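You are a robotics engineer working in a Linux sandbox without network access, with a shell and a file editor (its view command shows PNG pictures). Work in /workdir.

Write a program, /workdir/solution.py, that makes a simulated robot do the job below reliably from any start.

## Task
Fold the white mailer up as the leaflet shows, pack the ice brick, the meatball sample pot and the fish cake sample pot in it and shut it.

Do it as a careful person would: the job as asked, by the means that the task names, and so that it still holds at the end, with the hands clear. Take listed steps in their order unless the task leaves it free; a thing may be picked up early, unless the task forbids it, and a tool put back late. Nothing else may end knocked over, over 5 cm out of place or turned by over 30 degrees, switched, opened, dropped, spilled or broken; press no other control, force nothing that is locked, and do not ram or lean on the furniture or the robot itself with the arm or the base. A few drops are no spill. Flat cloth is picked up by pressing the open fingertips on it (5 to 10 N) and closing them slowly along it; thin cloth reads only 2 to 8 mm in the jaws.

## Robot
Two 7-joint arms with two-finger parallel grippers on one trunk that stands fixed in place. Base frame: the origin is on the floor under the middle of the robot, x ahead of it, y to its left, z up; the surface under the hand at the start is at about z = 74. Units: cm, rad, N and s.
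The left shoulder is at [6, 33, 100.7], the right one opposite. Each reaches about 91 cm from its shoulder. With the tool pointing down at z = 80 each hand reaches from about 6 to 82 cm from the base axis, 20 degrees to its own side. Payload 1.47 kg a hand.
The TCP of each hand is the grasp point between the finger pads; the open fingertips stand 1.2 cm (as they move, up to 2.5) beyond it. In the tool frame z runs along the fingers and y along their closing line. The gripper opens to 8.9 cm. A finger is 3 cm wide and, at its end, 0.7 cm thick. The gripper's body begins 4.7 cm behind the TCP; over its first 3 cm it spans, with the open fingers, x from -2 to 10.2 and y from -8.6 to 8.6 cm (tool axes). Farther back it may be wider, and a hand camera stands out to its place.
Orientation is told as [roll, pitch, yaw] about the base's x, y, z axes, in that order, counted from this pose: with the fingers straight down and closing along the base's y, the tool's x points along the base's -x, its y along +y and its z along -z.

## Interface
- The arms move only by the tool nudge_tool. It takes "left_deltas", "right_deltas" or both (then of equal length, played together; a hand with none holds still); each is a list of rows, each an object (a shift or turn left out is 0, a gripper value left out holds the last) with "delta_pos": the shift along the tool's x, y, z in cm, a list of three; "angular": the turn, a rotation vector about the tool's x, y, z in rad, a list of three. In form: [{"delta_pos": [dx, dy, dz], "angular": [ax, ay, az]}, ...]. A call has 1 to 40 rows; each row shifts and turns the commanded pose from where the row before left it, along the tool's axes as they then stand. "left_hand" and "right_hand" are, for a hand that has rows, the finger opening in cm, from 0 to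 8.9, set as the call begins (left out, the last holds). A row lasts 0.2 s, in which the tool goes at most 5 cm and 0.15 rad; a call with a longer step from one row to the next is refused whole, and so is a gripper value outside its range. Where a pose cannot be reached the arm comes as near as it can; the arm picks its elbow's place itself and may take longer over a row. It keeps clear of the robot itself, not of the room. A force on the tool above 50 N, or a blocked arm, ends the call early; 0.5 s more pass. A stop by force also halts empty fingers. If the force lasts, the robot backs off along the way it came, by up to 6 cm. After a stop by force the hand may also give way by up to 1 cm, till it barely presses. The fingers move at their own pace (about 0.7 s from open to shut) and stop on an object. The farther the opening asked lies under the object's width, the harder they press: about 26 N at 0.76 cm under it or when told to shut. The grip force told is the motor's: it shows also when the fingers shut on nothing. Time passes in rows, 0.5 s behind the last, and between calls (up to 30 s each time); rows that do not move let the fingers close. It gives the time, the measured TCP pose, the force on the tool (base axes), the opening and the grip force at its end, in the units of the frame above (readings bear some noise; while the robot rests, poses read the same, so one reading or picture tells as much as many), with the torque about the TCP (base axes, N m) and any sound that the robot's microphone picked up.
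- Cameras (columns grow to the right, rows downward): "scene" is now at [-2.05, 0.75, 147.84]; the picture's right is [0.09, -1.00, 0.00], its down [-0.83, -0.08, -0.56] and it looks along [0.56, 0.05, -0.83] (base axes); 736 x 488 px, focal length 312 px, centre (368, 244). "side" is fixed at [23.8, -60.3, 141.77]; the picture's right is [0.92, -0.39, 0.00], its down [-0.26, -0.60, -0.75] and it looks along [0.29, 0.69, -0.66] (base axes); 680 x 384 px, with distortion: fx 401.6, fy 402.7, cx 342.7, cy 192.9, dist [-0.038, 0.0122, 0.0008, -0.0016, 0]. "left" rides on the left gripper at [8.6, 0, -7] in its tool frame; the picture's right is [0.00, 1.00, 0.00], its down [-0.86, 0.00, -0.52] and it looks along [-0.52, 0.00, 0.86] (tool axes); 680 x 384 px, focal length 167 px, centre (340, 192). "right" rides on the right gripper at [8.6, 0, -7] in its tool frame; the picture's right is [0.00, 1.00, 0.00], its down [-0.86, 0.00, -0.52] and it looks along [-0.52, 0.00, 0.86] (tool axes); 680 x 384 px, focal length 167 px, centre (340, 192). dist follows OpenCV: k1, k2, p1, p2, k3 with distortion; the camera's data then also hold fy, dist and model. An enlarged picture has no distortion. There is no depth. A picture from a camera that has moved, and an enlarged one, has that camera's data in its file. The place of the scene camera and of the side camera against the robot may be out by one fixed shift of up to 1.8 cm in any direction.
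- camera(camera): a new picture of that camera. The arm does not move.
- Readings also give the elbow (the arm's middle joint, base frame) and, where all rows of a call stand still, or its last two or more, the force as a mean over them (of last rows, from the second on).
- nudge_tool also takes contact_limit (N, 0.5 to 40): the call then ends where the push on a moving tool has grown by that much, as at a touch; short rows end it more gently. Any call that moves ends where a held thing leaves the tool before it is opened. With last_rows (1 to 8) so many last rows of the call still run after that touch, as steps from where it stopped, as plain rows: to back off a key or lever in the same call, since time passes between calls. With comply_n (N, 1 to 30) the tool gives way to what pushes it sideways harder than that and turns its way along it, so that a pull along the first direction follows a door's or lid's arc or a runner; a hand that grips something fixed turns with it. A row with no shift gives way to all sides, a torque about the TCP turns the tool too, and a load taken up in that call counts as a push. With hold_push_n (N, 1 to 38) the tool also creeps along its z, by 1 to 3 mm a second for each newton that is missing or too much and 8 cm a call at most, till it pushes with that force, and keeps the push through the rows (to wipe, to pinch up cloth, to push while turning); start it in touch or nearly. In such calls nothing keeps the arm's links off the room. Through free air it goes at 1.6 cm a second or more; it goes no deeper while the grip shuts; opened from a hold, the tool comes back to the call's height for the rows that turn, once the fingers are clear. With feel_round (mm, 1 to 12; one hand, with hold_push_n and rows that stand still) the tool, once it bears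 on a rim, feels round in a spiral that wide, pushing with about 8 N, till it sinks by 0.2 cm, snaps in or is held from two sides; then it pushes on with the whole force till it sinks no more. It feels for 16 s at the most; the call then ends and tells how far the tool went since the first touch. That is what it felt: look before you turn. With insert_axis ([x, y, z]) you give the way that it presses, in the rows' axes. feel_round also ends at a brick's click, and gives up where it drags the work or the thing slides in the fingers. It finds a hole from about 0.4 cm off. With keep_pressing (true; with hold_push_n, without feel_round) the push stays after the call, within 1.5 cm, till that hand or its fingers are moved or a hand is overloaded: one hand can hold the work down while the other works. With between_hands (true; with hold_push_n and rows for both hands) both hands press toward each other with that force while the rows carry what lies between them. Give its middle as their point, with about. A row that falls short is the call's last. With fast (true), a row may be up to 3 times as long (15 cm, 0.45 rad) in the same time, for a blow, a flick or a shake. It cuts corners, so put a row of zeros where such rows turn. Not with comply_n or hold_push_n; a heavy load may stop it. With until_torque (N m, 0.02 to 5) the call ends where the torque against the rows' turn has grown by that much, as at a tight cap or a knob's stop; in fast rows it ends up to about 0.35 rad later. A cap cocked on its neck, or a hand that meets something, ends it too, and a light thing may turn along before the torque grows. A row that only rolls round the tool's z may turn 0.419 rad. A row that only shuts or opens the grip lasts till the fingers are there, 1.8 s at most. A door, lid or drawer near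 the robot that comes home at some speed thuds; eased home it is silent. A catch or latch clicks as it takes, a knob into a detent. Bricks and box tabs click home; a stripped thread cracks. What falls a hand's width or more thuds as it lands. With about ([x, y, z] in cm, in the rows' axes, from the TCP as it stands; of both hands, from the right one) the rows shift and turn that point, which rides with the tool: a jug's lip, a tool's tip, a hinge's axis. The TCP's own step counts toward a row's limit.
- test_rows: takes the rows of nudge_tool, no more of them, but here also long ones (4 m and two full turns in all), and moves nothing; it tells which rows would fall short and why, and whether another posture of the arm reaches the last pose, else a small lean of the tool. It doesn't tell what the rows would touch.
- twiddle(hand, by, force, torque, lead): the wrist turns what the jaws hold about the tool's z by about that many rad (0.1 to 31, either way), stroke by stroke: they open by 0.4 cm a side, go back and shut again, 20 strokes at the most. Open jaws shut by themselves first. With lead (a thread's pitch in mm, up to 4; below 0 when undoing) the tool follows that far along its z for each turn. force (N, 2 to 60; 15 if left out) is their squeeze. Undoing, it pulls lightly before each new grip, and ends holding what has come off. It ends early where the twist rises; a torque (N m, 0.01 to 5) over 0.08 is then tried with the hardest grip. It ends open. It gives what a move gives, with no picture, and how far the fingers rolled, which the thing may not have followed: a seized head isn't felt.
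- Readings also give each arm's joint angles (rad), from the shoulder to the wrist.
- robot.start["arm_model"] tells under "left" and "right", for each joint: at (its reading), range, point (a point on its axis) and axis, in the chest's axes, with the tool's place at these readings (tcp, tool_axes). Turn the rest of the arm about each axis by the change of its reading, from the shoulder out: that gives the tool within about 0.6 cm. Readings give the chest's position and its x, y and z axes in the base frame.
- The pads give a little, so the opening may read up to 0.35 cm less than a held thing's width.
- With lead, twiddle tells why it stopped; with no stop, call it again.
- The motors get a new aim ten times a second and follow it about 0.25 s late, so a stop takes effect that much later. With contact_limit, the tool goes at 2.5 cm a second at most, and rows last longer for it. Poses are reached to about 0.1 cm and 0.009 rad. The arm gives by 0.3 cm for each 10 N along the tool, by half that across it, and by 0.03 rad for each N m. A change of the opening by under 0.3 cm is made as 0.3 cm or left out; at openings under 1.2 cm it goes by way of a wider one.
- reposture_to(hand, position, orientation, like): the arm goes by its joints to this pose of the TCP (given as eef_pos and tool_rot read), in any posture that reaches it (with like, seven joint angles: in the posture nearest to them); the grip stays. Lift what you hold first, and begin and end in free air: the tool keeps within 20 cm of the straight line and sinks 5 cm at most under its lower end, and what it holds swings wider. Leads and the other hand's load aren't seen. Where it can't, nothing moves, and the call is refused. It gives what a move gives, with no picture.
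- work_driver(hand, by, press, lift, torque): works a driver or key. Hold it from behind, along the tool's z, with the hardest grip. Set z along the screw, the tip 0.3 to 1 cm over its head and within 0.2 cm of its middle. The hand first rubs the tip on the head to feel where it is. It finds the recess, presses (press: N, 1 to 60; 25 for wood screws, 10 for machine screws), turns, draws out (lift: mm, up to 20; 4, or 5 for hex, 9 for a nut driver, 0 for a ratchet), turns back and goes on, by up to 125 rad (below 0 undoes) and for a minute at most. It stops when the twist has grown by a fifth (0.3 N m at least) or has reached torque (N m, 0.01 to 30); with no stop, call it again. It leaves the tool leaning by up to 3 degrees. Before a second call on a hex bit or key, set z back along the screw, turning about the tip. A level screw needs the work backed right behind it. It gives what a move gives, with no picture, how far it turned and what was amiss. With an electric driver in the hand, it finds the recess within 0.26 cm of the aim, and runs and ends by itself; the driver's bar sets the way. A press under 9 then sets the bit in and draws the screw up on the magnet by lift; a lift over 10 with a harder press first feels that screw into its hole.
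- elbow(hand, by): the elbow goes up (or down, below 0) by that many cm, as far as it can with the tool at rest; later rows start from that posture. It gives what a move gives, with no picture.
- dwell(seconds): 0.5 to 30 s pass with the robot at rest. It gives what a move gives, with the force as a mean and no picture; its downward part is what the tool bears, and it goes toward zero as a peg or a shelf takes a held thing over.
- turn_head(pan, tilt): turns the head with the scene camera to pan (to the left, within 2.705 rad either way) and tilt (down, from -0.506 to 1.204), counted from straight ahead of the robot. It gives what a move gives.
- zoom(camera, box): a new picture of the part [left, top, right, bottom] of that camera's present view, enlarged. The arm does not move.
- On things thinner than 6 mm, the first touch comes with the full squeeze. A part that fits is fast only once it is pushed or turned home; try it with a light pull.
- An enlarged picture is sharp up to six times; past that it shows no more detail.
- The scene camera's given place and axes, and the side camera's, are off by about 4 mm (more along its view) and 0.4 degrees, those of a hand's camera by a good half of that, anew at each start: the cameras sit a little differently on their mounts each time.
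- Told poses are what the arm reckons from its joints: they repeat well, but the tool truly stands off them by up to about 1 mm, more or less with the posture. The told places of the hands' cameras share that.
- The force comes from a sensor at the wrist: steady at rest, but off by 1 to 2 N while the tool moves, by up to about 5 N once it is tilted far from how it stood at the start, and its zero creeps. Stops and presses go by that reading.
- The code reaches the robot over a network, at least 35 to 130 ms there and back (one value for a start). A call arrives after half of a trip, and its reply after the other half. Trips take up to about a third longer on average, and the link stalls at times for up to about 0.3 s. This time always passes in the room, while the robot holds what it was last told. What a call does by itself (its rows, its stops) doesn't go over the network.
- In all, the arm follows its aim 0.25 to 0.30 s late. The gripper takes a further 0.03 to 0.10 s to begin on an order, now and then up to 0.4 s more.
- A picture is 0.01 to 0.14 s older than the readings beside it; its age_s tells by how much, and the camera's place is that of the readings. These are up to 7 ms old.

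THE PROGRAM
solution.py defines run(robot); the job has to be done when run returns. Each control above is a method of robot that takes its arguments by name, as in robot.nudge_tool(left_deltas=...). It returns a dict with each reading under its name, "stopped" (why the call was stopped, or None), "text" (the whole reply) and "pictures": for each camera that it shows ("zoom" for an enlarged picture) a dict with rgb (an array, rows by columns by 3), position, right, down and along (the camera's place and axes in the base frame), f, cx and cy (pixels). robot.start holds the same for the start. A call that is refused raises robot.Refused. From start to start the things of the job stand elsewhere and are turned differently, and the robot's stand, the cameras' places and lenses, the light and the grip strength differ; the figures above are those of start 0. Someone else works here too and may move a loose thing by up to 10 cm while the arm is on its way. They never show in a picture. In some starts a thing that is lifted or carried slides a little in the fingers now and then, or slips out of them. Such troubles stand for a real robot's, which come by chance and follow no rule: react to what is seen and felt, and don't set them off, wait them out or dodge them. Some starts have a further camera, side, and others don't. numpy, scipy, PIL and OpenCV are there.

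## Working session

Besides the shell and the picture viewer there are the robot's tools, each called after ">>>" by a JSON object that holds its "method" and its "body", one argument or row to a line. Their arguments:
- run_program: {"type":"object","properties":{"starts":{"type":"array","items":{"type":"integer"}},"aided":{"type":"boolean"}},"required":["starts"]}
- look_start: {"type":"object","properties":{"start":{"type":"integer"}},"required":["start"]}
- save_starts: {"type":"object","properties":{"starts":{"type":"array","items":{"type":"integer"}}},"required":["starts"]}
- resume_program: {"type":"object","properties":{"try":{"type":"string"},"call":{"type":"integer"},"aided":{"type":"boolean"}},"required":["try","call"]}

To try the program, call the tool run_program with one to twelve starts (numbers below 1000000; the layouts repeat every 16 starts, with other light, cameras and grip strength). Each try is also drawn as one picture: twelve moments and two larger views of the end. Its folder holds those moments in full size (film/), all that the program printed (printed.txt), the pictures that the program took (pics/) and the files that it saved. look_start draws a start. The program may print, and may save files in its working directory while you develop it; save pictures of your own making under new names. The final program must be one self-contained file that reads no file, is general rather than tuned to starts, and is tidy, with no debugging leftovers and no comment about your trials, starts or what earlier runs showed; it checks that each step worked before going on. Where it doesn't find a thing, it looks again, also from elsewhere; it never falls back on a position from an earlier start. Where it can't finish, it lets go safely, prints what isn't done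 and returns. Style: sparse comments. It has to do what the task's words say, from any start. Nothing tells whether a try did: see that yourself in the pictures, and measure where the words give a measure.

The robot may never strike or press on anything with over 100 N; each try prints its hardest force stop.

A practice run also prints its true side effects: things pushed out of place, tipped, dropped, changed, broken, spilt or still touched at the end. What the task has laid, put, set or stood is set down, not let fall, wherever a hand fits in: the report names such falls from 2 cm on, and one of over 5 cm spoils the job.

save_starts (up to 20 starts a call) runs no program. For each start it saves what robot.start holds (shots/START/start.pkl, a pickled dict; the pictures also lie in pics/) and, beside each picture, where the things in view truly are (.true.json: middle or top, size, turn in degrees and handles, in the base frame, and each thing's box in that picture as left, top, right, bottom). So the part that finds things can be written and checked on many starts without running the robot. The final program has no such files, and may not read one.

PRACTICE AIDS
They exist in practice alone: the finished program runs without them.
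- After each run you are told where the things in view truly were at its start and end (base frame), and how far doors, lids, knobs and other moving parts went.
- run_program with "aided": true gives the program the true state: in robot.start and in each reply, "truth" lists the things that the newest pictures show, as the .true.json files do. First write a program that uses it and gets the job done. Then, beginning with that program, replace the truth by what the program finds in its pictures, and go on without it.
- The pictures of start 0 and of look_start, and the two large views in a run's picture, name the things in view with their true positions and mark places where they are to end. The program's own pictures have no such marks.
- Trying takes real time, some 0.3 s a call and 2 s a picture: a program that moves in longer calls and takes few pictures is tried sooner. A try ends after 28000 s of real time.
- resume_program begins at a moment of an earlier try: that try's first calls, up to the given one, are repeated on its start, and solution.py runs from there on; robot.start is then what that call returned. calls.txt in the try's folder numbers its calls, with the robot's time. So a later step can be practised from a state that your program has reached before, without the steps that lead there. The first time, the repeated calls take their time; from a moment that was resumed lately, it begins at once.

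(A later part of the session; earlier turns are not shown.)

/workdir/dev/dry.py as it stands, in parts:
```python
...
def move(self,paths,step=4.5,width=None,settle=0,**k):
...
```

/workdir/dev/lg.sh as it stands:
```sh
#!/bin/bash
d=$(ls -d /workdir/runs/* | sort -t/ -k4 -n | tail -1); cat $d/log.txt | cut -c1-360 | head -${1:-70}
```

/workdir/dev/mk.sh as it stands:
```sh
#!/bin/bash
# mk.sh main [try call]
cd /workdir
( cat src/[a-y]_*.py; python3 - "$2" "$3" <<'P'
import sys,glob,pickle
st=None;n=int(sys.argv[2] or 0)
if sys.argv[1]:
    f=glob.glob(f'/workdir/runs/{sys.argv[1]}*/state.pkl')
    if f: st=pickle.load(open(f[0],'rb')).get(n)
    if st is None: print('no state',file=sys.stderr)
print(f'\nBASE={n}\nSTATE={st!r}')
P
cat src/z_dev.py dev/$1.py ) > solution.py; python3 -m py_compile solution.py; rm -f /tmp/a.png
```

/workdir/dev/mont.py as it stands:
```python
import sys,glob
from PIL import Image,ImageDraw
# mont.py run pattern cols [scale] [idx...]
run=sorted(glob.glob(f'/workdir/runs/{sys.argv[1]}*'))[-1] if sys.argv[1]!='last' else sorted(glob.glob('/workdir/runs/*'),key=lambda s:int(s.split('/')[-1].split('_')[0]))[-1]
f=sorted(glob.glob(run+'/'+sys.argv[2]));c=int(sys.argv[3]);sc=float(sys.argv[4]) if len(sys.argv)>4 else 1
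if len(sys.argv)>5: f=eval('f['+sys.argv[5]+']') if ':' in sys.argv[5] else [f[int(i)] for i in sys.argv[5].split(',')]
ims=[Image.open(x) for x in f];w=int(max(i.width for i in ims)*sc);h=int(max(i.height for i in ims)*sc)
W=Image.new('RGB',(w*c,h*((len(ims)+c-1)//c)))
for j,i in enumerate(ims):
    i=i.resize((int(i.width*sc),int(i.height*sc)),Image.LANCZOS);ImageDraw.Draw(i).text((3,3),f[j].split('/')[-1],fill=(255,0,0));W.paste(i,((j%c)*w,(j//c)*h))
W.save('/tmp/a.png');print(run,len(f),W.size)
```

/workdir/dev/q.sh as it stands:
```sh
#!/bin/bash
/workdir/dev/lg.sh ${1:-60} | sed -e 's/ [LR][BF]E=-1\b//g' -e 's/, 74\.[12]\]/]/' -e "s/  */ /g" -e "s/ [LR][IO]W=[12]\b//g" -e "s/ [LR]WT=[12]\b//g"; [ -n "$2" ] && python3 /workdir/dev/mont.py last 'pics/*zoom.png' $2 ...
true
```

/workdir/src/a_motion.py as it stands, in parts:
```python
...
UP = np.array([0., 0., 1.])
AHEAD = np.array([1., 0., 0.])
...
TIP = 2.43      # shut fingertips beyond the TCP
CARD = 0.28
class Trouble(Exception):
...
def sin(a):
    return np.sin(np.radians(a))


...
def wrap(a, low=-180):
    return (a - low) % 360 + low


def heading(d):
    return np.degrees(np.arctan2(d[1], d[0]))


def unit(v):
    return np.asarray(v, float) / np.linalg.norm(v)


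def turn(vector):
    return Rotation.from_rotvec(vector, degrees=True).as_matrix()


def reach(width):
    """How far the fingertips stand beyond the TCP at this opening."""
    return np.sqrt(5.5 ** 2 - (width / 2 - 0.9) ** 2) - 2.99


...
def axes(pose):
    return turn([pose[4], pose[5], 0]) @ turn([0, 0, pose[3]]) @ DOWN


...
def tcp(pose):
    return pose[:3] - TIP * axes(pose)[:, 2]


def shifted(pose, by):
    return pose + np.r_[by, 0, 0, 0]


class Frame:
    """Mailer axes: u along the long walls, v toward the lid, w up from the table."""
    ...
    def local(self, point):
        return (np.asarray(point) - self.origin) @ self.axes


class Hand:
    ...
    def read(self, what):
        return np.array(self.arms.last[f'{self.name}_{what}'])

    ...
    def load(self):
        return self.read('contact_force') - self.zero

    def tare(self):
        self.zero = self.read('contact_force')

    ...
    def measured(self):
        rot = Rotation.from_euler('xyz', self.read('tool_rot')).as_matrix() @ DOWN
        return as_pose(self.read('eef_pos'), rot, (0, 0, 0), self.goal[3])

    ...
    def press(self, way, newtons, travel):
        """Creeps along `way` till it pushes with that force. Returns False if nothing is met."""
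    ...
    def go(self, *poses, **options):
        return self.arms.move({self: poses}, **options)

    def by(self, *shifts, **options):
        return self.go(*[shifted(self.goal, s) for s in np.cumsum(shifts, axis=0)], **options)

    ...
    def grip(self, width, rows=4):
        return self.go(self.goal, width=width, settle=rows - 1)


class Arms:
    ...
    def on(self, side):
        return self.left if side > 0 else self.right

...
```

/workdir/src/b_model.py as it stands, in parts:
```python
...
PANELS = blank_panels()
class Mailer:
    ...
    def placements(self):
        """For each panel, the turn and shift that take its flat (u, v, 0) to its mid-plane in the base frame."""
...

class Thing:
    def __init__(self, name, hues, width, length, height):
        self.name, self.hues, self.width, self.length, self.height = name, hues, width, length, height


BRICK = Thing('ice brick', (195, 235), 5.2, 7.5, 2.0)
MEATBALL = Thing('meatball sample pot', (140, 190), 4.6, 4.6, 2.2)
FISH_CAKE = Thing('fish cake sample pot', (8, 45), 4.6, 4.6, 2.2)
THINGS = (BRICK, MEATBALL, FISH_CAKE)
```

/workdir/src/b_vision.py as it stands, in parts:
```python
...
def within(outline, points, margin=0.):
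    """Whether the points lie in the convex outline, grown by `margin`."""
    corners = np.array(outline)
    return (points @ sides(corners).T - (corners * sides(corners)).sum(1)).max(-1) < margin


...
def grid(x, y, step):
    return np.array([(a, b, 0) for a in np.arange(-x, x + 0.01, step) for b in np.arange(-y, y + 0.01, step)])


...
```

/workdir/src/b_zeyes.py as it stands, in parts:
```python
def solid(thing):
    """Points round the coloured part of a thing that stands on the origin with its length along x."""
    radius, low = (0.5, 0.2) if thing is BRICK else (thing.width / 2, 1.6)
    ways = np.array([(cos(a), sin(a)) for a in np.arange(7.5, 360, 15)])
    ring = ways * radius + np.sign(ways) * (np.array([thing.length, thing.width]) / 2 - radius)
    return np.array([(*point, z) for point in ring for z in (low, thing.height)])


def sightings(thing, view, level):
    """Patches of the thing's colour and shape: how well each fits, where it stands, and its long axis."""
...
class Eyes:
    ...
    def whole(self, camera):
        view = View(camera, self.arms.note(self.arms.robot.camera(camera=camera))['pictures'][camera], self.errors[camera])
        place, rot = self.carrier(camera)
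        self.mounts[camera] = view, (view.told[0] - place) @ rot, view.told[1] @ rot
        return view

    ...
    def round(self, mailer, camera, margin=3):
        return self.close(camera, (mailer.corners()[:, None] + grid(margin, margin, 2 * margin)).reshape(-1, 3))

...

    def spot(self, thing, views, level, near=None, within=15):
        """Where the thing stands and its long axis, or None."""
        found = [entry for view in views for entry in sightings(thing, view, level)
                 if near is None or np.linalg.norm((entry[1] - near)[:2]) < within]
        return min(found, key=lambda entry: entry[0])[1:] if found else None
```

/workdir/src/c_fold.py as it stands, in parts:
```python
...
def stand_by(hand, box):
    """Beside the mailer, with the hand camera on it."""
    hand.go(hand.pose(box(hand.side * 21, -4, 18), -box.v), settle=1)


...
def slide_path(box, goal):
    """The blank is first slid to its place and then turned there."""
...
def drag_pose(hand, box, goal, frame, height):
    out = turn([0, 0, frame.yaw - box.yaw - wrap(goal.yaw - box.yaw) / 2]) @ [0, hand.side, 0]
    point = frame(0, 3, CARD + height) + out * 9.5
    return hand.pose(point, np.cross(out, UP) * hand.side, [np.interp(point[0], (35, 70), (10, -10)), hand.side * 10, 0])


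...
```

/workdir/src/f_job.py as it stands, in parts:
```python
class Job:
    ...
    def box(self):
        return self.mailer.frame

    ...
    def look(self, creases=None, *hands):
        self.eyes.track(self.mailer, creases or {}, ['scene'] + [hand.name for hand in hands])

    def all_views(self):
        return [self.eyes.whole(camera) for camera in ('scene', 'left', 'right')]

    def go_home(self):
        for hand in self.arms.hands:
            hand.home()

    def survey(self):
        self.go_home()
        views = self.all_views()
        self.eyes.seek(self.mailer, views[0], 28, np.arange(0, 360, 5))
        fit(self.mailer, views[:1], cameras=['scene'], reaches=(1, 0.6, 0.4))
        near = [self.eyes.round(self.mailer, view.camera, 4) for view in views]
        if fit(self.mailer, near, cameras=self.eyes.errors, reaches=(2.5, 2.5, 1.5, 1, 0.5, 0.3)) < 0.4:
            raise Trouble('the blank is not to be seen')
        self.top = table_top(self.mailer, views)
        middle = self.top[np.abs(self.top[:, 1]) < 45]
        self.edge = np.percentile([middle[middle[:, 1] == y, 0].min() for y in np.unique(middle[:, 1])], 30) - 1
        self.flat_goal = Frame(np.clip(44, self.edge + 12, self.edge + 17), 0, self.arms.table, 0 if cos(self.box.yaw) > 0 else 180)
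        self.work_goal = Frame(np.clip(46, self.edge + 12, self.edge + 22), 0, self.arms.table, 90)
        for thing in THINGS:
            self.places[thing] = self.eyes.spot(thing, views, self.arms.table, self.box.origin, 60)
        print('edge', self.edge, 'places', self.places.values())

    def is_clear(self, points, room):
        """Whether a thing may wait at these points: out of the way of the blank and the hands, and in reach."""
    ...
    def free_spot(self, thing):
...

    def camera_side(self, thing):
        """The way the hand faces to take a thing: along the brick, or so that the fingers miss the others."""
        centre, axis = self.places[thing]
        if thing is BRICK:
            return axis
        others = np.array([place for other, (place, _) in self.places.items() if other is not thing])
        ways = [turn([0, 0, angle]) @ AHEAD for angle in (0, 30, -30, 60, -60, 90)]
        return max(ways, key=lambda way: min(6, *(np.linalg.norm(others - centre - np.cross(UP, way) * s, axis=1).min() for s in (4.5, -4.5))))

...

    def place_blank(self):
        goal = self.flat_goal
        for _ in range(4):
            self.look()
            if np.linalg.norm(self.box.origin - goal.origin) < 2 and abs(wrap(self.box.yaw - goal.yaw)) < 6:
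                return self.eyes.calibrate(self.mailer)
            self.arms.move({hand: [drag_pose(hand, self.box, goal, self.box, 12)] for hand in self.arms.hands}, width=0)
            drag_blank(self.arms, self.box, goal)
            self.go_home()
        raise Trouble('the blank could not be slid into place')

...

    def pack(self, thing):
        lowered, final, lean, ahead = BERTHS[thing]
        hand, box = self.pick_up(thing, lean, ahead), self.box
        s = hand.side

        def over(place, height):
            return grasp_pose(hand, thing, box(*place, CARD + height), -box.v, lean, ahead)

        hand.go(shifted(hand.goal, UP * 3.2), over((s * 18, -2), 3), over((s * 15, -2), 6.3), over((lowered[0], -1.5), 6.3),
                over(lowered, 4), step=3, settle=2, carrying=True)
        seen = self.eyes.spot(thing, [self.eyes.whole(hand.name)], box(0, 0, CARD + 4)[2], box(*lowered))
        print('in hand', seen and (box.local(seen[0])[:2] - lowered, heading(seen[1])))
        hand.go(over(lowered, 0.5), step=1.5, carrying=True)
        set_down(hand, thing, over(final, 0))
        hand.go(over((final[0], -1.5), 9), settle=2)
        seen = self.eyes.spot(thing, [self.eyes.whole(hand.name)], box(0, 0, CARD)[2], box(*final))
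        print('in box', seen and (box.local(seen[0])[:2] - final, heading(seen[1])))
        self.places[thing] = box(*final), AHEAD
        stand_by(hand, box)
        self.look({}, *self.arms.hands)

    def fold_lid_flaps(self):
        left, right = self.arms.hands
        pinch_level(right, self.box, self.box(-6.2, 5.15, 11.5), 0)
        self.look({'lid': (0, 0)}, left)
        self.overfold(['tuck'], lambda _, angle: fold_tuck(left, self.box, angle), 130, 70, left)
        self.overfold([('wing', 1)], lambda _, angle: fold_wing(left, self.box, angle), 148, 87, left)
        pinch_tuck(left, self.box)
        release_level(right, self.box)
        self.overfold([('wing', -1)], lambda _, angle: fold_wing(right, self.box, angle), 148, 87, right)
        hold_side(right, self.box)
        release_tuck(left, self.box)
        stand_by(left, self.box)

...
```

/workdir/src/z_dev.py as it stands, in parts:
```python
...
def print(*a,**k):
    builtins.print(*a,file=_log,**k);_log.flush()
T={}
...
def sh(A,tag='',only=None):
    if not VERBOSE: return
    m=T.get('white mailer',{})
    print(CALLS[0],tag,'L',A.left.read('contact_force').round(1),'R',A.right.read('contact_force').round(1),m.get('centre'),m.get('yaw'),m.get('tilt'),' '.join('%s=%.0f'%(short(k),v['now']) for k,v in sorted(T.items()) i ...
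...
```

```bash
cd /workdir && cat > src/d_pack.py <<'EOF'


# Where each thing is lowered and where it is then slid to (u, v), the hand's lean, and its grip ahead of the middle.
BERTHS = {BRICK: ((-3.2, 0.4), (-4.1, 0.4), 0, 1.5),
          MEATBALL: ((2.6, 1.5), (1.9, 2.4), 22, 0),
          FISH_CAKE: ((4.1, -2.1), (4.2, -1.5), 0, 0)}


def grasp_pose(hand, thing, centre, camera, lean):
    """The pose that holds `thing` by the upper half of its sides when it stands at `centre`."""
    point = centre + unit(camera) * BERTHS[thing][3] + UP * (1.0 + 1.2 * sin(lean))
    return hand.pose(point, camera, unit(camera) * lean, (0, 0, reach(thing.width)))


def gripper_points(pose, width):
    span = 5.1 + 0.4 * width
    fingers = [(x, s * (width / 2 + 0.7), z) for x in (-1.5, 0, 1.5) for s in (1, -1) for z in np.arange(reach(width), -2, -0.7)]
    body = [(x, y, z) for x in (-2, 0, 2) for y in np.linspace(-span, span, 13) for z in (-4.7, -7.7)]
    behind = [(x, y, z) for x, z in ((-5.8, -8.2), (-5.8, -11.8), (6, -4.7), (10.2, -4.7)) for y in (-3, 0, 3)]
    return tcp(pose) + np.array(fingers + body + behind) @ axes(pose).T


def set_down(hand, thing, pose):
    """Lowers the held thing till it stands, and only then opens the fingers."""
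    if hand.go(shifted(pose, UP * 0.4), step=0.6, settle=2, carrying=True, contact_limit=5):
        hand.tare()
        hand.by(UP * -0.3, step=0.3, carrying=True)
        hand.press(-UP, 2.5, 1)
    hand.grip(thing.width + 0.7)
    hand.by(UP * 3, step=1.5)
EOF
cat > /tmp/ed.py <<'EOF'
def sub(s, a, b, n=1):
    assert s.count(a) >= 1, a
    return s.replace(a, b) if n == 0 else s.replace(a, b, n)
p='src/b_model.py'; s=open(p).read()
s=sub(s,'''

class Thing:''','''
    def surface(self):
        flat = grid(21, 25.2, 0.7)
        return np.vstack([flat[within(PANELS[name][3], flat[:, :2], 0.3)] @ rot.T + shift for name, (rot, shift) in self.placements().items()])


class Thing:''')
open(p,'w').write(s)
p='src/b_zeyes.py'; s=open(p).read()
i=s.index('    def spot(self')
s=s[:i]+'''    def spot(self, thing, views, level, near, span):
        """Where the thing stands, no more than `span` in x and y from `near`, and its long axis; or None."""
        found = [entry for view in views for entry in sightings(thing, view, level) if np.all(np.abs(entry[1] - near)[:2] < span)]
        return min(found, key=lambda entry: entry[0])[1:] if found else None
'''
open(p,'w').write(s)
p='src/f_job.py'; s=open(p).read()
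s=sub(s,'''            self.places[thing] = self.eyes.spot(thing, views, self.arms.table, self.box.origin, 60)
        print('edge', self.edge, 'places', self.places.values())
''','''            self.find(thing, views)
        print('edge', self.edge)

    def find(self, thing, views):
        """Looks for a thing on the table: in these views, then with the hands at other places."""
        middle = np.array([self.edge + 24, 0, self.arms.table])
        for x, y in ((-20, 20), (-5, 25), (-12, 45), (None, None)):
            self.places[thing] = self.eyes.spot(thing, views, self.arms.table, middle, (25, 55))
            if self.places[thing] or x is None:
                break
            self.arms.move({hand: [hand.pose(middle + [x, y * hand.side, 28], AHEAD)] for hand in self.arms.hands}, settle=2)
            views = self.all_views()
        if not self.places[thing]:
            raise Trouble(f'the {thing.name} is not to be seen')
''')
i=s.index('    def camera_side'); j=s.index('    def place_blank')
s=s[:i]+'''    def best_grasp(self, hand, thing, wanted_lean):
        """The facing, lean and opening that keep the gripper farthest from the mailer and the other things."""
        centre, axis = self.places[thing]
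        obstacles = np.vstack([self.mailer.surface()] + [solid(other) @ turn([0, 0, heading(way)]).T + place
                                                         for other, (place, way) in self.places.items() if other is not thing])
        obstacles = spatial.cKDTree(obstacles[obstacles[:, 2] > self.arms.table + 0.6])
        ways = (axis, -axis) if thing is BRICK else [turn([0, 0, angle]) @ AHEAD for angle in range(-120, 121, 15)]

        def merit(grasp):
            way, lean, width = grasp
            pose = grasp_pose(hand, thing, centre, way, lean)
            room = obstacles.query(np.vstack([gripper_points(shifted(pose, UP * up), width) for up in (0, 3, 6)]))[0].min()
            return min(room, 0.9) + min(room, 3) / 5 + 0.1 * way[0] + 0.2 * width + 0.3 * (lean == wanted_lean)

        return max(((way, lean, thing.width + gap) for way in ways for lean in (0, 22) for gap in (1.3, 2.6)), key=merit)

    def pick_up(self, thing, wanted_lean):
        """Takes a thing where it is seen from close by. Returns the hand and its lean."""
        for _ in range(6):
            centre = self.places[thing][0]
            hand = self.arms.on(centre[1])
            camera, lean, width = self.best_grasp(hand, thing, wanted_lean)
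            above = shifted(grasp_pose(hand, thing, centre, camera, lean), UP * 9)
            hand.go(above, width=width, settle=2)
            seen = self.eyes.spot(thing, [self.eyes.whole(hand.name)], self.arms.table, centre, 15)
            if seen:
                self.places[thing] = seen
            if seen and np.linalg.norm(seen[0] - centre) < 1.5:
                grasp = grasp_pose(hand, thing, seen[0], seen[1] * np.sign(seen[1] @ camera) if thing is BRICK else camera, lean)
                hand.go(shifted(grasp, UP * 5), step=2.5)
                if hand.go(grasp, step=0.5, contact_limit=6):
                    hand.grip(thing.width - 0.8, 5)
                    if abs(hand.width - thing.width) < 0.5:
                        return hand, lean
                    hand.grip(width)
                hand.go(above)
            elif not seen:
                hand.go(shifted(above, UP * 15))
                self.find(thing, self.all_views())
        raise Trouble(f'the {thing.name} could not be taken')

    def clearing(self, *points):
        """The height at which a thing is carried between these points: low, but over what stands there."""
        line = np.linspace(*points, 30)[:, :2]
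        standing = np.vstack([self.mailer.surface()] + [place + UP * 2.2 for place, _ in self.places.values()])
        near = spatial.cKDTree(line).query(standing[:, :2])[0] < 7
        return min(standing[near, 2].max(initial=0) - self.arms.table + 1, 6.6)

    def carry(self, thing, lean, deliver):
        """Takes a thing and has it delivered; if it slips out on the way, finds it and takes it again."""
        for _ in range(5):
            hand, held_at = self.pick_up(thing, lean or 0)
            try:
                if lean in (None, held_at):
                    return deliver(hand, thing, held_at)
                self.park(hand, thing, held_at)
            except Slipped:
                hand.by(UP * 8)
                self.places[thing] = np.r_[hand.goal[:2], self.arms.table], self.places[thing][1]
                self.look({}, hand)
        raise Trouble(f'the {thing.name} keeps slipping')

    def park(self, hand, thing, lean):
        spot = self.free_spot(thing)
        print('park', thing.name, spot)
        pose, height = grasp_pose(hand, thing, spot, AHEAD, lean), self.clearing(self.places[thing][0], spot)
        hand.go(shifted(hand.goal, UP * height), shifted(pose, UP * height), shifted(pose, UP * 1.5), step=3, carrying=True)
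        set_down(hand, thing, pose)
        self.places[thing] = spot, AHEAD
        hand.by(UP * 7)

    def make_room(self):
        for thing in THINGS:
            if not self.is_clear(self.places[thing][0][None], 5)[0]:
                self.carry(thing, None, self.park)
        self.go_home()

'''+s[j:]
i=s.index('    def pack(self'); j=s.index('    def fold_lid_flaps')
s=s[:i]+'''    def stow(self, hand, thing, lean):
        box, (lowered, final) = self.box, BERTHS[thing][:2]
        start, gate = self.places[thing][0], box(hand.side * 18, -2)

        def over(place, height):
            return grasp_pose(hand, thing, box(*place, CARD + height), -box.v, lean)

        height = self.clearing(start, gate)
        path = [shifted(hand.goal, UP * height)]
        if abs(box.local(start)[0]) > 18 or abs(box.local(start)[1]) > 6:
            path += [over((hand.side * 18, -2), height), over((hand.side * 15, -2), 6.3)]
        hand.go(*path, over((lowered[0], -1.5), 6.3), over(lowered, 4), step=3, settle=2, carrying=True)
        seen = self.eyes.spot(thing, [self.eyes.whole(hand.name)], box(0, 0, CARD + 4)[2], box(*lowered), 5)
        print('in hand', seen and (box.local(seen[0])[:2] - lowered, heading(seen[1])))
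        hand.go(over(lowered, 0.5), step=1.5, carrying=True)
        set_down(hand, thing, over(final, 0))
        hand.go(over((final[0], -1.5), 9), settle=2)
        seen = self.eyes.spot(thing, [self.eyes.whole(hand.name)], box(0, 0, CARD)[2], box(*final), 5)
        print('in box', seen and (box.local(seen[0])[:2] - final, heading(seen[1])))
        self.places[thing] = box(*final), AHEAD
        stand_by(hand, box)
        self.look({}, *self.arms.hands)

    def pack(self, thing):
        self.carry(thing, BERTHS[thing][2], self.stow)

'''+s[j:]
open(p,'w').write(s)
EOF
python3 /tmp/ed.py; dev/mk.sh full
```

```text
(no output)
```

>>> {"method": "run_program", "body": {
  "starts": [3],
  "aided": true
}}

```text
start 3: the program ran to its end; ended at 68 s after 48 calls; force stops 1, the hardest at 50 N; side effects: sample box is still touched; sample box back is still touched; picture: runs/057_start3/film.png
truly, at the start (base frame, cm): white mailer middle [38.8, -4.6, 74.1], turned -67.0 degrees; ice brick middle [39.5, -27.9, 75.0], turned -95.0 degrees; white mailer inside top [39.2, -4.5, 74.3], turned -67.0 degrees; meatball sample pot middle [60.1, 22.6, 75.1], turned -88.0 degrees; fish cake sample pot middle [47.7, 18.6, 75.1], turned -61.0 degrees; white mailer right outer wall middle [43.6, -15.7, 74.1], turned to -0.0 degrees (shut 90.0, open 0.0); white mailer right wall top middle [44.7, -18.4, 74.1], turned to -0.0 degrees (shut 90.0, open 0.0); white mailer right inner wall middle [45.9, -21.1, 74.1], turned to 0.0 degrees (shut 90.0, open 0.0); white mailer right back ear middle [50.3, -11.9, 74.1], turned to 0.0 degrees (shut 90.0, open 0.0); white mailer right front ear middle [36.2, -18.0, 74.1], turned to -0.0 degrees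 (shut 90.0, open 0.0); white mailer back wall middle [46.0, -1.5, 74.1], turned to -0.0 degrees (shut 90.0, open 0.0); white mailer front wall middle [31.7, -7.7, 74.1], turned to 0.0 degrees (shut 90.0, open 0.0); white mailer right lid wing middle [57.1, -7.8, 74.1], turned to 0.0 degrees (shut 90.0, open 0.0); white mailer lid middle [53.0, 1.5, 74.1], turned to -0.0 degrees (shut 90.0, open 0.0); white mailer left back ear middle [41.4, 8.7, 74.1], turned to 0.0 degrees (shut 90.0, open 0.0); white mailer left lid wing middle [49.1, 10.8, 74.1], turned to 0.0 degrees (shut 90.0, open 0.0)
truly, at the end (base frame, cm): white mailer middle [39.5, 0.0, 74.2], turned -56.0 degrees; ice brick middle [39.8, -44.0, 75.0], turned -91.0 degrees; white mailer inside top [39.8, 0.3, 74.3], turned -56.0 degrees; meatball sample pot middle [60.1, 22.6, 75.1], turned -88.0 degrees; fish cake sample pot middle [63.1, 34.1, 75.1], turned -61.0 degrees; white mailer left back ear middle [39.6, 13.6, 74.2], turned to 0.9 degrees (shut 90.0, open 0.0); white mailer front wall middle [33.1, -4.3, 74.2], turned to 0.5 degrees (shut 90.0, open 0.0); white mailer left lid wing middle [46.7, 17.1, 74.2], turned to 1.4 degrees (shut 90.0, open 0.0); white mailer right front ear middle [39.5, -13.5, 74.2], turned to 0.3 degrees (shut 90.0, open 0.0); white mailer right outer wall middle [46.2, -9.9, 74.2], turned to 0.0 degrees (shut 90.0, open 0.0); white mailer back wall middle [46.0, 4.4, 74.1], turned to -0.0 degrees (shut 90.0, open 0.0); white mailer left outer wall middle [32.8, 10.0, 74.2], turned to 0.3 degrees (shut 90.0, open 0.0); white mailer left wall top middle [31.1, 12.5, 74.2], turned to -0.1 degrees (shut 90.0, open 0.0); white mailer lid middle [52.3, 8.7, 74.2], turned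 to 0.1 degrees (shut 90.0, open 0.0); white mailer right wall top middle [47.9, -12.4, 74.2], turned to 0.0 degrees (shut 90.0, open 0.0); white mailer left inner wall middle [29.5, 14.9, 74.2], turned to -0.0 degrees (shut 90.0, open 0.0)
truly, parts that move: white mailer right outer wall turns from 90 (shut) to 0 (open) degrees: -0 at the start, -0 to -0 on the way, 0 at the end; white mailer right wall top turns from 90 (shut) to 0 (open) degrees: -0 at the start, -0 to -0 on the way, 0 at the end; white mailer right inner wall turns from 90 (shut) to 0 (open) degrees: 0 at the start, 0 to 0 on the way, -0 at the end; white mailer right back ear turns from 90 (shut) to 0 (open) degrees: 0 at the start, 0 to 0 on the way, 0 at the end; white mailer right front ear turns from 90 (shut) to 0 (open) degrees: -0 at the start, -0 to 0.3 on the way, 0.3 at the end; white mailer back wall turns from 90 (shut) to 0 (open) degrees: -0 at the start, -0 to -0 on the way, -0 at the end; white mailer front wall turns from 90 (shut) to 0 (open) degrees: 0 at the start, 0 to 0.5 on the way, 0.5 at the end; white mailer right lid wing turns from 90 (shut) to 0 (open) degrees: 0 at the start, 0 to 0 on the way, 0 at the end
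```

```bash
cd /workdir && dev/q.sh 120
```

```text
== survey 0 0.0
8 spot ice (array([ 39.76, -27.82]), -4) ('err', array([0.26, 0.08]), -95.0)
8 spot meat (array([60.09, 22.78]), -85) ('err', array([-0.01, 0.18]), -88.0)
8 spot fish (array([47.76, 18.82]), -5) ('err', array([0.06, 0.22]), -61.0)
edge 23.0
== room 8 6.0
10 spot ice (array([ 39.74, -27.92]), -4) ('err', array([ 0.24, -0.02]), -95.0)
park ice brick [ 40. -44. 74.]
25 spot fish (array([47.56, 18.59]), 21) ('err', array([-0.14, -0.01]), -61.0)
park fish cake sample pot [63. 34. 74.]
== place 37 51.6
38 look [38.96 -4.44] 293.5 q=0.99 err [0.16 0.16] 0.5 
47 pressed L [-2.5 1.1 6.4] R [-1.2 -0.3 5.7] [38.9, -4.6] -67.0 0 
48 STOP stopped in row 15 (left hand): the force on the tool passed its limit at 50 N (the readings are from
TROUBLE a move ended early: stopped in row 15 (left hand): the force on the tool passed its limit at 50 N (the readings are from after the stop); the commanded pose is now the measured one
48 L [-1.1 0. 2.8] R [-0.3 0.4 2.1] [39.5, 0.0] -56.0 0 
```

```bash
cd /workdir && cat > dev/t1.py <<'EOF'
VERBOSE=True;CHEAT=True;STOP=None
def main(J):
    arms=J.arms;goal=J.flat_goal;J.look();box=J.box
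    print(box.origin,goal.origin)
    arms.move({hand: [drag_pose(hand, box, goal, box, 12)] for hand in arms.hands}, width=0)
    arms.move({hand: [drag_pose(hand, box, goal, box, 1.2)] for hand in arms.hands}, settle=2)
    sunk = {}
    for hand in arms.hands:
        hand.tare()
        hand.by(UP * -0.7, step=0.4)
        hand.press(-UP, 6, 1.5)
        sunk[hand] = hand.goal - drag_pose(hand, box, goal, box, 0)
    print(sunk.values())
    P=slide_path(box, goal)
    for frame in P[3:8:4]+P[9:]:
        r=arms.move({hand: [drag_pose(hand, box, goal, frame, 0) + sunk[hand]] for hand in arms.hands}, step=1.2, contact_limit=15)
        sh(arms,'%.0f'%frame.yaw)
        for h in arms.hands: print('   ',h.goal,h.measured()-h.goal,h.read('wrist_torque'),h.read('joint angles'))
        if not r: break
    for c in ('scene','left','right'): J.eyes.round(J.mailer,c)
EOF
dev/mk.sh t1 057 37
```

```text
(no output)
```

>>> {"method": "resume_program", "body": {
  "try": "057_start3",
  "call": 37,
  "aided": true
}}

```text
start 3: the program ran to its end; ended at 68 s after 14 calls; force stops 0; side effects: sample box is still touched; sample box back is still touched; sample box lid is still touched; picture: runs/058_start3/film.png
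truly, at the start (base frame, cm): white mailer middle [38.8, -4.6, 74.1], turned -67.0 degrees; ice brick middle [39.5, -27.9, 75.0], turned -95.0 degrees; white mailer inside top [39.2, -4.5, 74.3], turned -67.0 degrees; meatball sample pot middle [60.1, 22.6, 75.1], turned -88.0 degrees; fish cake sample pot middle [47.7, 18.6, 75.1], turned -61.0 degrees; white mailer right outer wall middle [43.6, -15.7, 74.1], turned to -0.0 degrees (shut 90.0, open 0.0); white mailer right wall top middle [44.7, -18.4, 74.1], turned to -0.0 degrees (shut 90.0, open 0.0); white mailer right inner wall middle [45.9, -21.1, 74.1], turned to 0.0 degrees (shut 90.0, open 0.0); white mailer right back ear middle [50.3, -11.9, 74.1], turned to 0.0 degrees (shut 90.0, open 0.0); white mailer right front ear middle [36.2, -18.0, 74.1], turned to -0.0 degrees (shut 90.0, open 0.0); white mailer back wall middle [46.0, -1.5, 74.1], turned to -0.0 degrees (shut 90.0, open 0.0); white mailer front wall middle [31.7, -7.7, 74.1], turned to 0.0 degrees (shut 90.0, open 0.0); white mailer right lid wing middle [57.1, -7.8, 74.1], turned to 0.0 degrees (shut 90.0, open 0.0); white mailer lid middle [53.0, 1.5, 74.1], turned to -0.0 degrees (shut 90.0, open 0.0); white mailer left back ear middle [41.4, 8.7, 74.1], turned to 0.0 degrees (shut 90.0, open 0.0); white mailer left lid wing middle [49.1, 10.8, 74.1], turned to 0.0 degrees (shut 90.0, open 0.0)
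truly, at the end (base frame, cm): white mailer middle [38.8, -4.0, 74.2], turned -67.0 degrees; ice brick middle [39.8, -44.0, 75.0], turned -91.0 degrees; white mailer inside top [39.2, -3.9, 74.3], turned -67.0 degrees; meatball sample pot middle [60.1, 22.6, 75.1], turned -88.0 degrees; fish cake sample pot middle [63.1, 34.1, 75.1], turned -61.0 degrees; white mailer left lid wing middle [49.2, 11.3, 74.2], turned to 0.4 degrees (shut 90.0, open 0.0); white mailer right front ear middle [36.2, -17.3, 74.2], turned to 0.0 degrees (shut 90.0, open 0.0); white mailer left back ear middle [41.5, 9.3, 74.2], turned to 0.6 degrees (shut 90.0, open 0.0); white mailer front wall middle [31.7, -7.1, 74.2], turned to 0.3 degrees (shut 90.0, open 0.0); white mailer back wall middle [46.0, -1.0, 74.2], turned to -0.0 degrees (shut 90.0, open 0.0); white mailer lid middle [53.0, 2.0, 74.2], turned to 0.1 degrees (shut 90.0, open 0.0); white mailer right outer wall middle [43.5, -15.1, 74.2], turned to 0.1 degrees (shut 90.0, open 0.0); white mailer right wall top middle [44.7, -17.8, 74.2], turned to -0.0 degrees (shut 90.0, open 0.0); white mailer left outer wall middle [34.1, 7.0, 74.2], turned to 0.2 degrees (shut 90.0, open 0.0); white mailer tuck flap middle [59.7, 4.9, 74.2], turned to 0.0 degrees (shut 90.0, open 0.0); white mailer right inner wall middle [45.8, -20.5, 74.2], turned to -0.0 degrees (shut 90.0, open 0.0)
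truly, parts that move: white mailer right outer wall turns from 90 (shut) to 0 (open) degrees: -0 at the start, -0 to 0.1 on the way, 0.1 at the end; white mailer right wall top turns from 90 (shut) to 0 (open) degrees: -0 at the start, -0 to -0 on the way, -0 at the end; white mailer right inner wall turns from 90 (shut) to 0 (open) degrees: 0 at the start, 0 to 0 on the way, -0 at the end; white mailer right back ear turns from 90 (shut) to 0 (open) degrees: 0 at the start, 0 to 0 on the way, 0 at the end; white mailer right front ear turns from 90 (shut) to 0 (open) degrees: -0 at the start, -0 to -0 on the way, 0 at the end; white mailer back wall turns from 90 (shut) to 0 (open) degrees: -0 at the start, -0 to -0 on the way, -0 at the end; white mailer front wall turns from 90 (shut) to 0 (open) degrees: 0 at the start, 0 to 0.3 on the way, 0.3 at the end; white mailer right lid wing turns from 90 (shut) to 0 (open) degrees: 0 at the start, 0 to 0 on the way, 0 at the end
```

```bash
cd /workdir && dev/q.sh 60 2
```

```text
38 look [38.96 -4.44] 293.5 q=0.99 err [0.16 0.16] 0.5 
[38.96 -4.44 74.2 ] [40. 0. 74.]
dict_values([array([ 0. , 0. , -0.39, 0. , 0. , 0. ]), array([ 0. , 0. , -0.05, 0. , 0. , 0. ])])
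48 STOP stopped in row 2 (right hand): the force on the tool changed by as much as was asked; the commanded 
touch stopped in row 2 (right hand): the force on the tool changed by as much as was asked; the 
48 293 L [ 0.4 -1.5 1.1] R [-1.8 2.1 7.1] [38.8, -4.0] -67.0 0 
 [ 46.9 5.42 74.44 146.66 -9.97 3.18] [0. 0. 0. 0. 0. 0.] [ 0.19 -0.03 -0.01] [ 0.29 0.4 0.25 2.2 0.16 0.53 -0.21]
 [ 36.41 -10.57 74.69 -213.19 9.86 9.1 ] [0. 0. 0. 0. 0. 0.] [-0.01 0.02 0. ] [0.12 0.15 0.42 2.53 0.33 0.54 0.82]
/workdir/runs/058_start3 4 (956, 634)
```

```bash
cd /workdir && cat > /tmp/ed.py <<'EOF'
s=open('dev/t1.py').read()
i=s.index('    P=slide_path')
s=s[:i]+'''    def rep(tag):
        sh(arms,tag)
        print('    ',*[(h.measured()-h.goal)[:3] for h in arms.hands])
    for d in ((0,.3,0),)*6+((0,-.3,0),)*6+((.3,0,0),)*4+((-.3,0,0),)*4:
        arms.move({hand: [shifted(hand.goal,d)] for hand in arms.hands}, step=.15,settle=1);rep(d)
    for k in range(3):
        arms.move({hand: [shifted(hand.goal,(0,1.5,0))] for hand in arms.hands}, step=(.3,.6,1.2)[k]);rep(k)
'''
open('dev/t1.py','w').write(s)
EOF
python3 /tmp/ed.py; dev/mk.sh t1 057 37
```

```text
(no output)
```

>>> {"method": "resume_program", "body": {
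  "try": "057_start3",
  "call": 37,
  "aided": true
}}

```text
start 3: the program ran to its end; ended at 81 s after 24 calls; force stops 1, the hardest at 50 N; side effects: sample box is still touched; sample box back is still touched; sample box lid is still touched; picture: runs/059_start3/film.png
truly, at the start (base frame, cm): white mailer middle [38.8, -4.6, 74.1], turned -67.0 degrees; ice brick middle [39.5, -27.9, 75.0], turned -95.0 degrees; white mailer inside top [39.2, -4.5, 74.3], turned -67.0 degrees; meatball sample pot middle [60.1, 22.6, 75.1], turned -88.0 degrees; fish cake sample pot middle [47.7, 18.6, 75.1], turned -61.0 degrees; white mailer right outer wall middle [43.6, -15.7, 74.1], turned to -0.0 degrees (shut 90.0, open 0.0); white mailer right wall top middle [44.7, -18.4, 74.1], turned to -0.0 degrees (shut 90.0, open 0.0); white mailer right inner wall middle [45.9, -21.1, 74.1], turned to 0.0 degrees (shut 90.0, open 0.0); white mailer right back ear middle [50.3, -11.9, 74.1], turned to 0.0 degrees (shut 90.0, open 0.0); white mailer right front ear middle [36.2, -18.0, 74.1], turned to -0.0 degrees (shut 90.0, open 0.0); white mailer back wall middle [46.0, -1.5, 74.1], turned to -0.0 degrees (shut 90.0, open 0.0); white mailer front wall middle [31.7, -7.7, 74.1], turned to 0.0 degrees (shut 90.0, open 0.0); white mailer right lid wing middle [57.1, -7.8, 74.1], turned to 0.0 degrees (shut 90.0, open 0.0); white mailer lid middle [53.0, 1.5, 74.1], turned to -0.0 degrees (shut 90.0, open 0.0); white mailer left back ear middle [41.4, 8.7, 74.1], turned to 0.0 degrees (shut 90.0, open 0.0); white mailer left lid wing middle [49.1, 10.8, 74.1], turned to 0.0 degrees (shut 90.0, open 0.0)
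truly, at the end (base frame, cm): white mailer middle [39.4, -4.6, 74.2], turned -67.0 degrees; ice brick middle [39.8, -44.0, 75.0], turned -91.0 degrees; white mailer inside top [39.7, -4.5, 74.3], turned -67.0 degrees; meatball sample pot middle [60.1, 22.6, 75.1], turned -88.0 degrees; fish cake sample pot middle [63.1, 34.1, 75.1], turned -61.0 degrees; white mailer left lid wing middle [49.6, 10.8, 74.2], turned to 1.3 degrees (shut 90.0, open 0.0); white mailer right front ear middle [36.7, -17.9, 74.2], turned to 0.0 degrees (shut 90.0, open 0.0); white mailer front wall middle [32.2, -7.7, 74.2], turned to 0.3 degrees (shut 90.0, open 0.0); white mailer left back ear middle [42.0, 8.7, 74.2], turned to 1.3 degrees (shut 90.0, open 0.0); white mailer back wall middle [46.5, -1.5, 74.2], turned to -0.1 degrees (shut 90.0, open 0.0); white mailer lid middle [53.6, 1.5, 74.2], turned to 0.1 degrees (shut 90.0, open 0.0); white mailer right outer wall middle [44.1, -15.6, 74.2], turned to 0.1 degrees (shut 90.0, open 0.0); white mailer right wall top middle [45.2, -18.4, 74.2], turned to -0.0 degrees (shut 90.0, open 0.0); white mailer left outer wall middle [34.6, 6.4, 74.2], turned to 0.2 degrees (shut 90.0, open 0.0); white mailer tuck flap middle [60.2, 4.3, 74.2], turned to -0.0 degrees (shut 90.0, open 0.0); white mailer right inner wall middle [46.4, -21.1, 74.2], turned to -0.0 degrees (shut 90.0, open 0.0)
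truly, parts that move: white mailer right outer wall turns from 90 (shut) to 0 (open) degrees: -0 at the start, -0 to 0.2 on the way, 0.1 at the end; white mailer right wall top turns from 90 (shut) to 0 (open) degrees: -0 at the start, -0 to -0 on the way, -0 at the end; white mailer right inner wall turns from 90 (shut) to 0 (open) degrees: 0 at the start, 0 to 0 on the way, -0 at the end; white mailer right back ear turns from 90 (shut) to 0 (open) degrees: 0 at the start, 0 to 0 on the way, 0 at the end; white mailer right front ear turns from 90 (shut) to 0 (open) degrees: -0 at the start, -0 to -0 on the way, 0 at the end; white mailer back wall turns from 90 (shut) to 0 (open) degrees: -0 at the start, -0.1 to -0 on the way, -0.1 at the end; white mailer front wall turns from 90 (shut) to 0 (open) degrees: 0 at the start, 0 to 0.3 on the way, 0.3 at the end; white mailer right lid wing turns from 90 (shut) to 0 (open) degrees: 0 at the start, 0 to 0 on the way, 0 at the end
```

```bash
cd /workdir && dev/q.sh 60
```

```text
38 look [38.96 -4.44] 293.5 q=0.99 err [0.16 0.16] 0.5 
[38.96 -4.44 74.2 ] [40. 0. 74.]
dict_values([array([ 0. , 0. , -0.36, 0. , 0. , 0. ]), array([ 0. , 0. , -0.01, 0. , 0. , 0. ])])
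48 (0, 0.3, 0) L [-1.2 -1.6 5.7] R [-0.7 -2.5 6.2] [38.9, -4.5] -67.0 0 
 [ 0.05 -0.21 0.27] [ 0.05 -0.12 0.22]
49 (0, 0.3, 0) L [-0.7 -2.4 5. ] R [-0.1 -2.3 6. ] [38.9, -4.3] -67.0 0 
 [ 0.05 -0.19 0.28] [ 0.08 -0.15 0.2 ]
50 (0, 0.3, 0) L [-1. -2.1 5.1] R [-0.4 -3.2 8.2] [38.9, -4.0] -67.0 0 
 [ 0.04 -0.13 0.29] [ 0.1 -0.15 0.22]
51 (0, 0.3, 0) L [-1.1 -1.4 4. ] R [-0.5 -3.4 8.3] [39.0, -3.8] -67.0 0 
 [ 0.02 -0.1 0.27] [ 0.11 -0.15 0.17]
52 (0, 0.3, 0) L [-0.5 -1.7 4. ] R [-0.3 -3.3 7.6] [39.0, -3.5] -67.0 0 
 [ 0.01 -0.14 0.28] [ 0.1 -0.18 0.19]
53 (0, 0.3, 0) L [-0.4 -1.9 4.2] R [-0.4 -3. 7.8] [39.0, -3.3] -67.0 0 
 [ 0.05 -0.11 0.25] [ 0.09 -0.1 0.19]
54 (0, -0.3, 0) L [-1.2 1.9 5.3] R [-0.3 2.7 6.8] [39.0, -3.3] -67.0 0 
 [0.06 0.18 0.24] [0.09 0.19 0.19]
55 (0, -0.3, 0) L [-0.7 1.8 5. ] R [-0.2 2.9 7. ] [39.0, -3.5] -67.0 0 
 [0.08 0.19 0.28] [0.09 0.14 0.19]
56 (0, -0.3, 0) L [-0.5 2.7 6.5] R [0. 2.6 6.9] [39.0, -3.7] -67.0 0 
 [0.1 0.22 0.25] [0.03 0.14 0.19]
57 (0, -0.3, 0) L [-1. 3.2 6.8] R [-0.2 2.1 6.2] [39.0, -4.0] -67.0 0 
 [0.09 0.24 0.26] [0.06 0.17 0.21]
58 (0, -0.3, 0) L [-0.4 2.9 6.4] R [-0.2 2.5 5.7] [39.0, -4.3] -67.0 0 
 [0.09 0.16 0.27] [0.03 0.13 0.2 ]
59 (0, -0.3, 0) L [-1.3 3.3 7.6] R [-0.1 2.1 5.9] [39.0, -4.5] -67.0 0 
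 [0.11 0.18 0.27] [0.05 0.12 0.22]
60 (0.3, 0, 0) L [-3.3 2.3 8.5] R [-3.2 1.2 8.3] [39.1, -4.6] -67.0 0 
 [-0.1 0.12 0.26] [-0.19 0.04 0.22]
61 STOP stopped in row 3 (left hand): the force on the tool passed its limit at 50 N (the readings are from 
TROUBLE a move ended early: stopped in row 3 (left hand): the force on the tool passed its limit at 50 N (the readings are from after the stop); the commanded pose is now the measured one
61 L [ 0.1 -0.6 2.6] R [ 0.3 -0.7 1.4] [39.4, -4.6] -67.0 0 
```

```bash
cd /workdir && cat > dev/t1.py <<'EOF'
VERBOSE=True;CHEAT=True;STOP=None
def main(J):
    arms=J.arms;J.look();box=J.box;h=arms.left
    for cam,lean,N in (((1,0,0),(0,0,0),7),((1,0,0),(0,0,0),3),((1,0,0),(25,0,0),7),((1,0,0),(0,45,0),7),((1,0,0),(0,45,0),3),((0,1,0),(20,0,0),7)):
        p=h.pose(np.array([42,2,74.3+1.4]),cam,lean)
        h.go(shifted(p,UP*5),p,width=0,settle=2);h.tare();h.by(UP*-.6);h.press(-UP,N,2)
        base=h.goal.copy();s=f'{cam} {lean} {N}:'
        for d in ((4,0,0),(0,0,0),(0,-4,0),(0,0,0)):
            try: ok=h.go(shifted(base,d),step=1.2,contact_limit=10)
            except Trouble as e: ok='X'
            s+=f' | {ok} {h.load.round(1)} {T["white mailer"]["centre"][:2]}'
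            if ok is not True:
                h.by(UP);h.go(shifted(base,np.array(d)+UP));h.go(shifted(base,d),step=.4)
        print(s);h.by(UP*4)
EOF
dev/mk.sh t1 057 37
```

```text
(no output)
```

>>> {"method": "resume_program", "body": {
  "try": "057_start3",
  "call": 37,
  "aided": true
}}

```text
start 3: the program ran to its end; ended at 191 s after 106 calls; force stops 0; side effects: none; picture: runs/060_start3/film.png
truly, at the start (base frame, cm): white mailer middle [38.8, -4.6, 74.1], turned -67.0 degrees; ice brick middle [39.5, -27.9, 75.0], turned -95.0 degrees; white mailer inside top [39.2, -4.5, 74.3], turned -67.0 degrees; meatball sample pot middle [60.1, 22.6, 75.1], turned -88.0 degrees; fish cake sample pot middle [47.7, 18.6, 75.1], turned -61.0 degrees; white mailer right outer wall middle [43.6, -15.7, 74.1], turned to -0.0 degrees (shut 90.0, open 0.0); white mailer right wall top middle [44.7, -18.4, 74.1], turned to -0.0 degrees (shut 90.0, open 0.0); white mailer right inner wall middle [45.9, -21.1, 74.1], turned to 0.0 degrees (shut 90.0, open 0.0); white mailer right back ear middle [50.3, -11.9, 74.1], turned to 0.0 degrees (shut 90.0, open 0.0); white mailer right front ear middle [36.2, -18.0, 74.1], turned to -0.0 degrees (shut 90.0, open 0.0); white mailer back wall middle [46.0, -1.5, 74.1], turned to -0.0 degrees (shut 90.0, open 0.0); white mailer front wall middle [31.7, -7.7, 74.1], turned to 0.0 degrees (shut 90.0, open 0.0); white mailer right lid wing middle [57.1, -7.8, 74.1], turned to 0.0 degrees (shut 90.0, open 0.0); white mailer lid middle [53.0, 1.5, 74.1], turned to -0.0 degrees (shut 90.0, open 0.0); white mailer left back ear middle [41.4, 8.7, 74.1], turned to 0.0 degrees (shut 90.0, open 0.0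); white mailer left lid wing middle [49.1, 10.8, 74.1], turned to 0.0 degrees (shut 90.0, open 0.0)
truly, at the end (base frame, cm): white mailer middle [37.2, -9.6, 74.2], turned -64.0 degrees; ice brick middle [39.8, -44.0, 75.0], turned -91.0 degrees; white mailer inside top [37.6, -9.4, 74.3], turned -64.0 degrees; meatball sample pot middle [60.1, 22.6, 75.1], turned -88.0 degrees; fish cake sample pot middle [63.1, 34.1, 75.1], turned -61.0 degrees; white mailer left back ear middle [39.3, 3.9, 74.2], turned to 0.1 degrees (shut 90.0, open 0.0); white mailer left lid wing middle [46.9, 6.2, 74.2], turned to 0.2 degrees (shut 90.0, open 0.0); white mailer back wall middle [44.3, -6.2, 74.2], turned to -0.0 degrees (shut 90.0, open 0.0); white mailer lid middle [51.1, -2.9, 74.2], turned to 0.1 degrees (shut 90.0, open 0.0); white mailer left outer wall middle [32.0, 1.3, 74.2], turned to 0.0 degrees (shut 90.0, open 0.0); white mailer left wall top middle [30.8, 4.0, 74.2], turned to -0.0 degrees (shut 90.0, open 0.0); white mailer left inner wall middle [29.5, 6.6, 74.2], turned to -0.0 degrees (shut 90.0, open 0.0); white mailer tuck flap middle [57.7, 0.2, 74.2], turned to -0.0 degrees (shut 90.0, open 0.0); white mailer left front ear middle [25.5, -2.7, 74.2], turned to 0.0 degrees (shut 90.0, open 0.0); white mailer right lid wing middle [55.6, -12.0, 74.2], turned to 0.2 degrees (shut 90.0, open 0.0); white mailer right back ear middle [49.0, -16.4, 74.2], turned to 0.1 degrees (shut 90.0, open 0.0)
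truly, parts that move: white mailer right outer wall turns from 90 (shut) to 0 (open) degrees: -0 at the start, -0 to 0.1 on the way, 0 at the end; white mailer right wall top turns from 90 (shut) to 0 (open) degrees: -0 at the start, -0 to -0 on the way, -0 at the end; white mailer right inner wall turns from 90 (shut) to 0 (open) degrees: 0 at the start, 0 to 0 on the way, 0 at the end; white mailer right back ear turns from 90 (shut) to 0 (open) degrees: 0 at the start, 0 to 0.1 on the way, 0.1 at the end; white mailer right front ear turns from 90 (shut) to 0 (open) degrees: -0 at the start, -0 to -0 on the way, -0 at the end; white mailer back wall turns from 90 (shut) to 0 (open) degrees: -0 at the start, -0 to -0 on the way, -0 at the end; white mailer front wall turns from 90 (shut) to 0 (open) degrees: 0 at the start, 0 to 0 on the way, 0 at the end; white mailer right lid wing turns from 90 (shut) to 0 (open) degrees: 0 at the start, 0 to 0.2 on the way, 0.2 at the end
```

```bash
cd /workdir && dev/q.sh 60 | grep -v "STOP\|^touch"
```

```text
38 look [38.96 -4.44] 293.5 q=0.99 err [0.16 0.16] 0.5 
(1, 0, 0) (0, 0, 0) 7: | False [0.6 0.8 2.6] [39.1, -4.7] | False [-0.4 0.2 1. ] [38.7, -4.8] | False [-0.1 0.1 1. ] [38.8, -5.1] | False [0.1 1.3 3. ] [38.9, -4.8]
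(1, 0, 0) (0, 0, 0) 3: | False [0.3 0.5 3.1] [40.2, -4.8] | True [ 1.2 -0.3 2.5] [39.0, -4.9] | False [-0.1 -1.4 2.1] [39.1, -5.5] | True [-0.1 -0.3 0. ] [39.1, -5.1]
(1, 0, 0) (25, 0, 0) 7: | False [0. 0.5 0.4] [39.5, -5.2] | False [-0.1 -0.7 2.2] [38.7, -5.3] | False [-0.5 0.1 0.9] [38.8, -5.6] | False [1. 0.8 2.5] [38.8, -4.9]
(1, 0, 0) (0, 45, 0) 7: | False [0.4 0.4 3.4] [39.9, -5.0] | True [2.4 0.5 7.1] [36.8, -5.2] | False [-0.5 -0.6 4.6] [36.6, -8.2] | True [-0.1 -2.4 5.6] [36.7, -4.7]
(1, 0, 0) (0, 45, 0) 3: | True [-2.1 0. 4.7] [39.8, -4.6] | True [ 1.7 -0.2 3.6] [36.8, -4.9] | False [-1. 0.5 2.4] [36.8, -8.2] | True [-0.3 0. 0. ] [36.8, -8.2]
(0, 1, 0) (20, 0, 0) 7: | True [-2.8 -0.3 6.9] [40.0, -8.0] | True [2.8 0.1 6.5] [37.4, -8.2] | False [-0.5 -0.8 2.4] [37.1, -11.0] | False [-0.1 0.9 3.3] [37.2, -9.6]
```

```bash
cd /workdir && cat > dev/t1.py <<'EOF'
VERBOSE=True;CHEAT=True;STOP=None
def main(J):
    arms=J.arms;J.look()
    def tf():
        t=T['white mailer'];return Frame(*t['centre'][:2],74,t['yaw'])
    for kind,N,lim,goal in (('side',3,12,J.flat_goal),('top',3,12,Frame(38,-4,74,-67)),('side',2,12,J.flat_goal),('top',2,20,Frame(38,-4,74,-67))):
        box=tf()
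        def dp(hand,frame,height):
            out = turn([0, 0, frame.yaw - box.yaw - wrap(goal.yaw - box.yaw) / 2]) @ [0, hand.side, 0]
            y=np.array([0,hand.side,0.])
            if kind=='side': return hand.pose(frame(0,3,CARD+height)+out*9.5,AHEAD,y*48,(0,-hand.side*0.7*-1*0,TIP))
            return hand.pose(frame(0,3,CARD+height)+out*9.5,-y,y*55,(-1.5,0,TIP))
        arms.move({hand: [dp(hand, box, 12),dp(hand, box, 1.4)] for hand in arms.hands}, width=0,settle=2)
        sunk = {}
        for hand in arms.hands:
            hand.tare()
            hand.by(UP * -0.7, step=0.4)
            hand.press(-UP, N, 2)
            sunk[hand] = hand.goal - dp(hand, box, 0)
        print(kind,N,[s[2] for s in sunk.values()]);P=slide_path(box,goal)
        for i in range(0,20,4):
            r=arms.move({hand: [dp(hand,f,0)+sunk[hand] for f in P[i:i+4]] for hand in arms.hands}, step=1.2, contact_limit=lim)
            print(r,P[i+3].origin[:2],'%.0f'%P[i+3].yaw,arms.left.load.round(1),arms.right.load.round(1),tf().origin[:2],tf().yaw)
        arms.move({hand:[shifted(hand.goal,UP*10)] for hand in arms.hands});J.go_home()
EOF
dev/mk.sh t1 057 37
```

```text
(no output)
```

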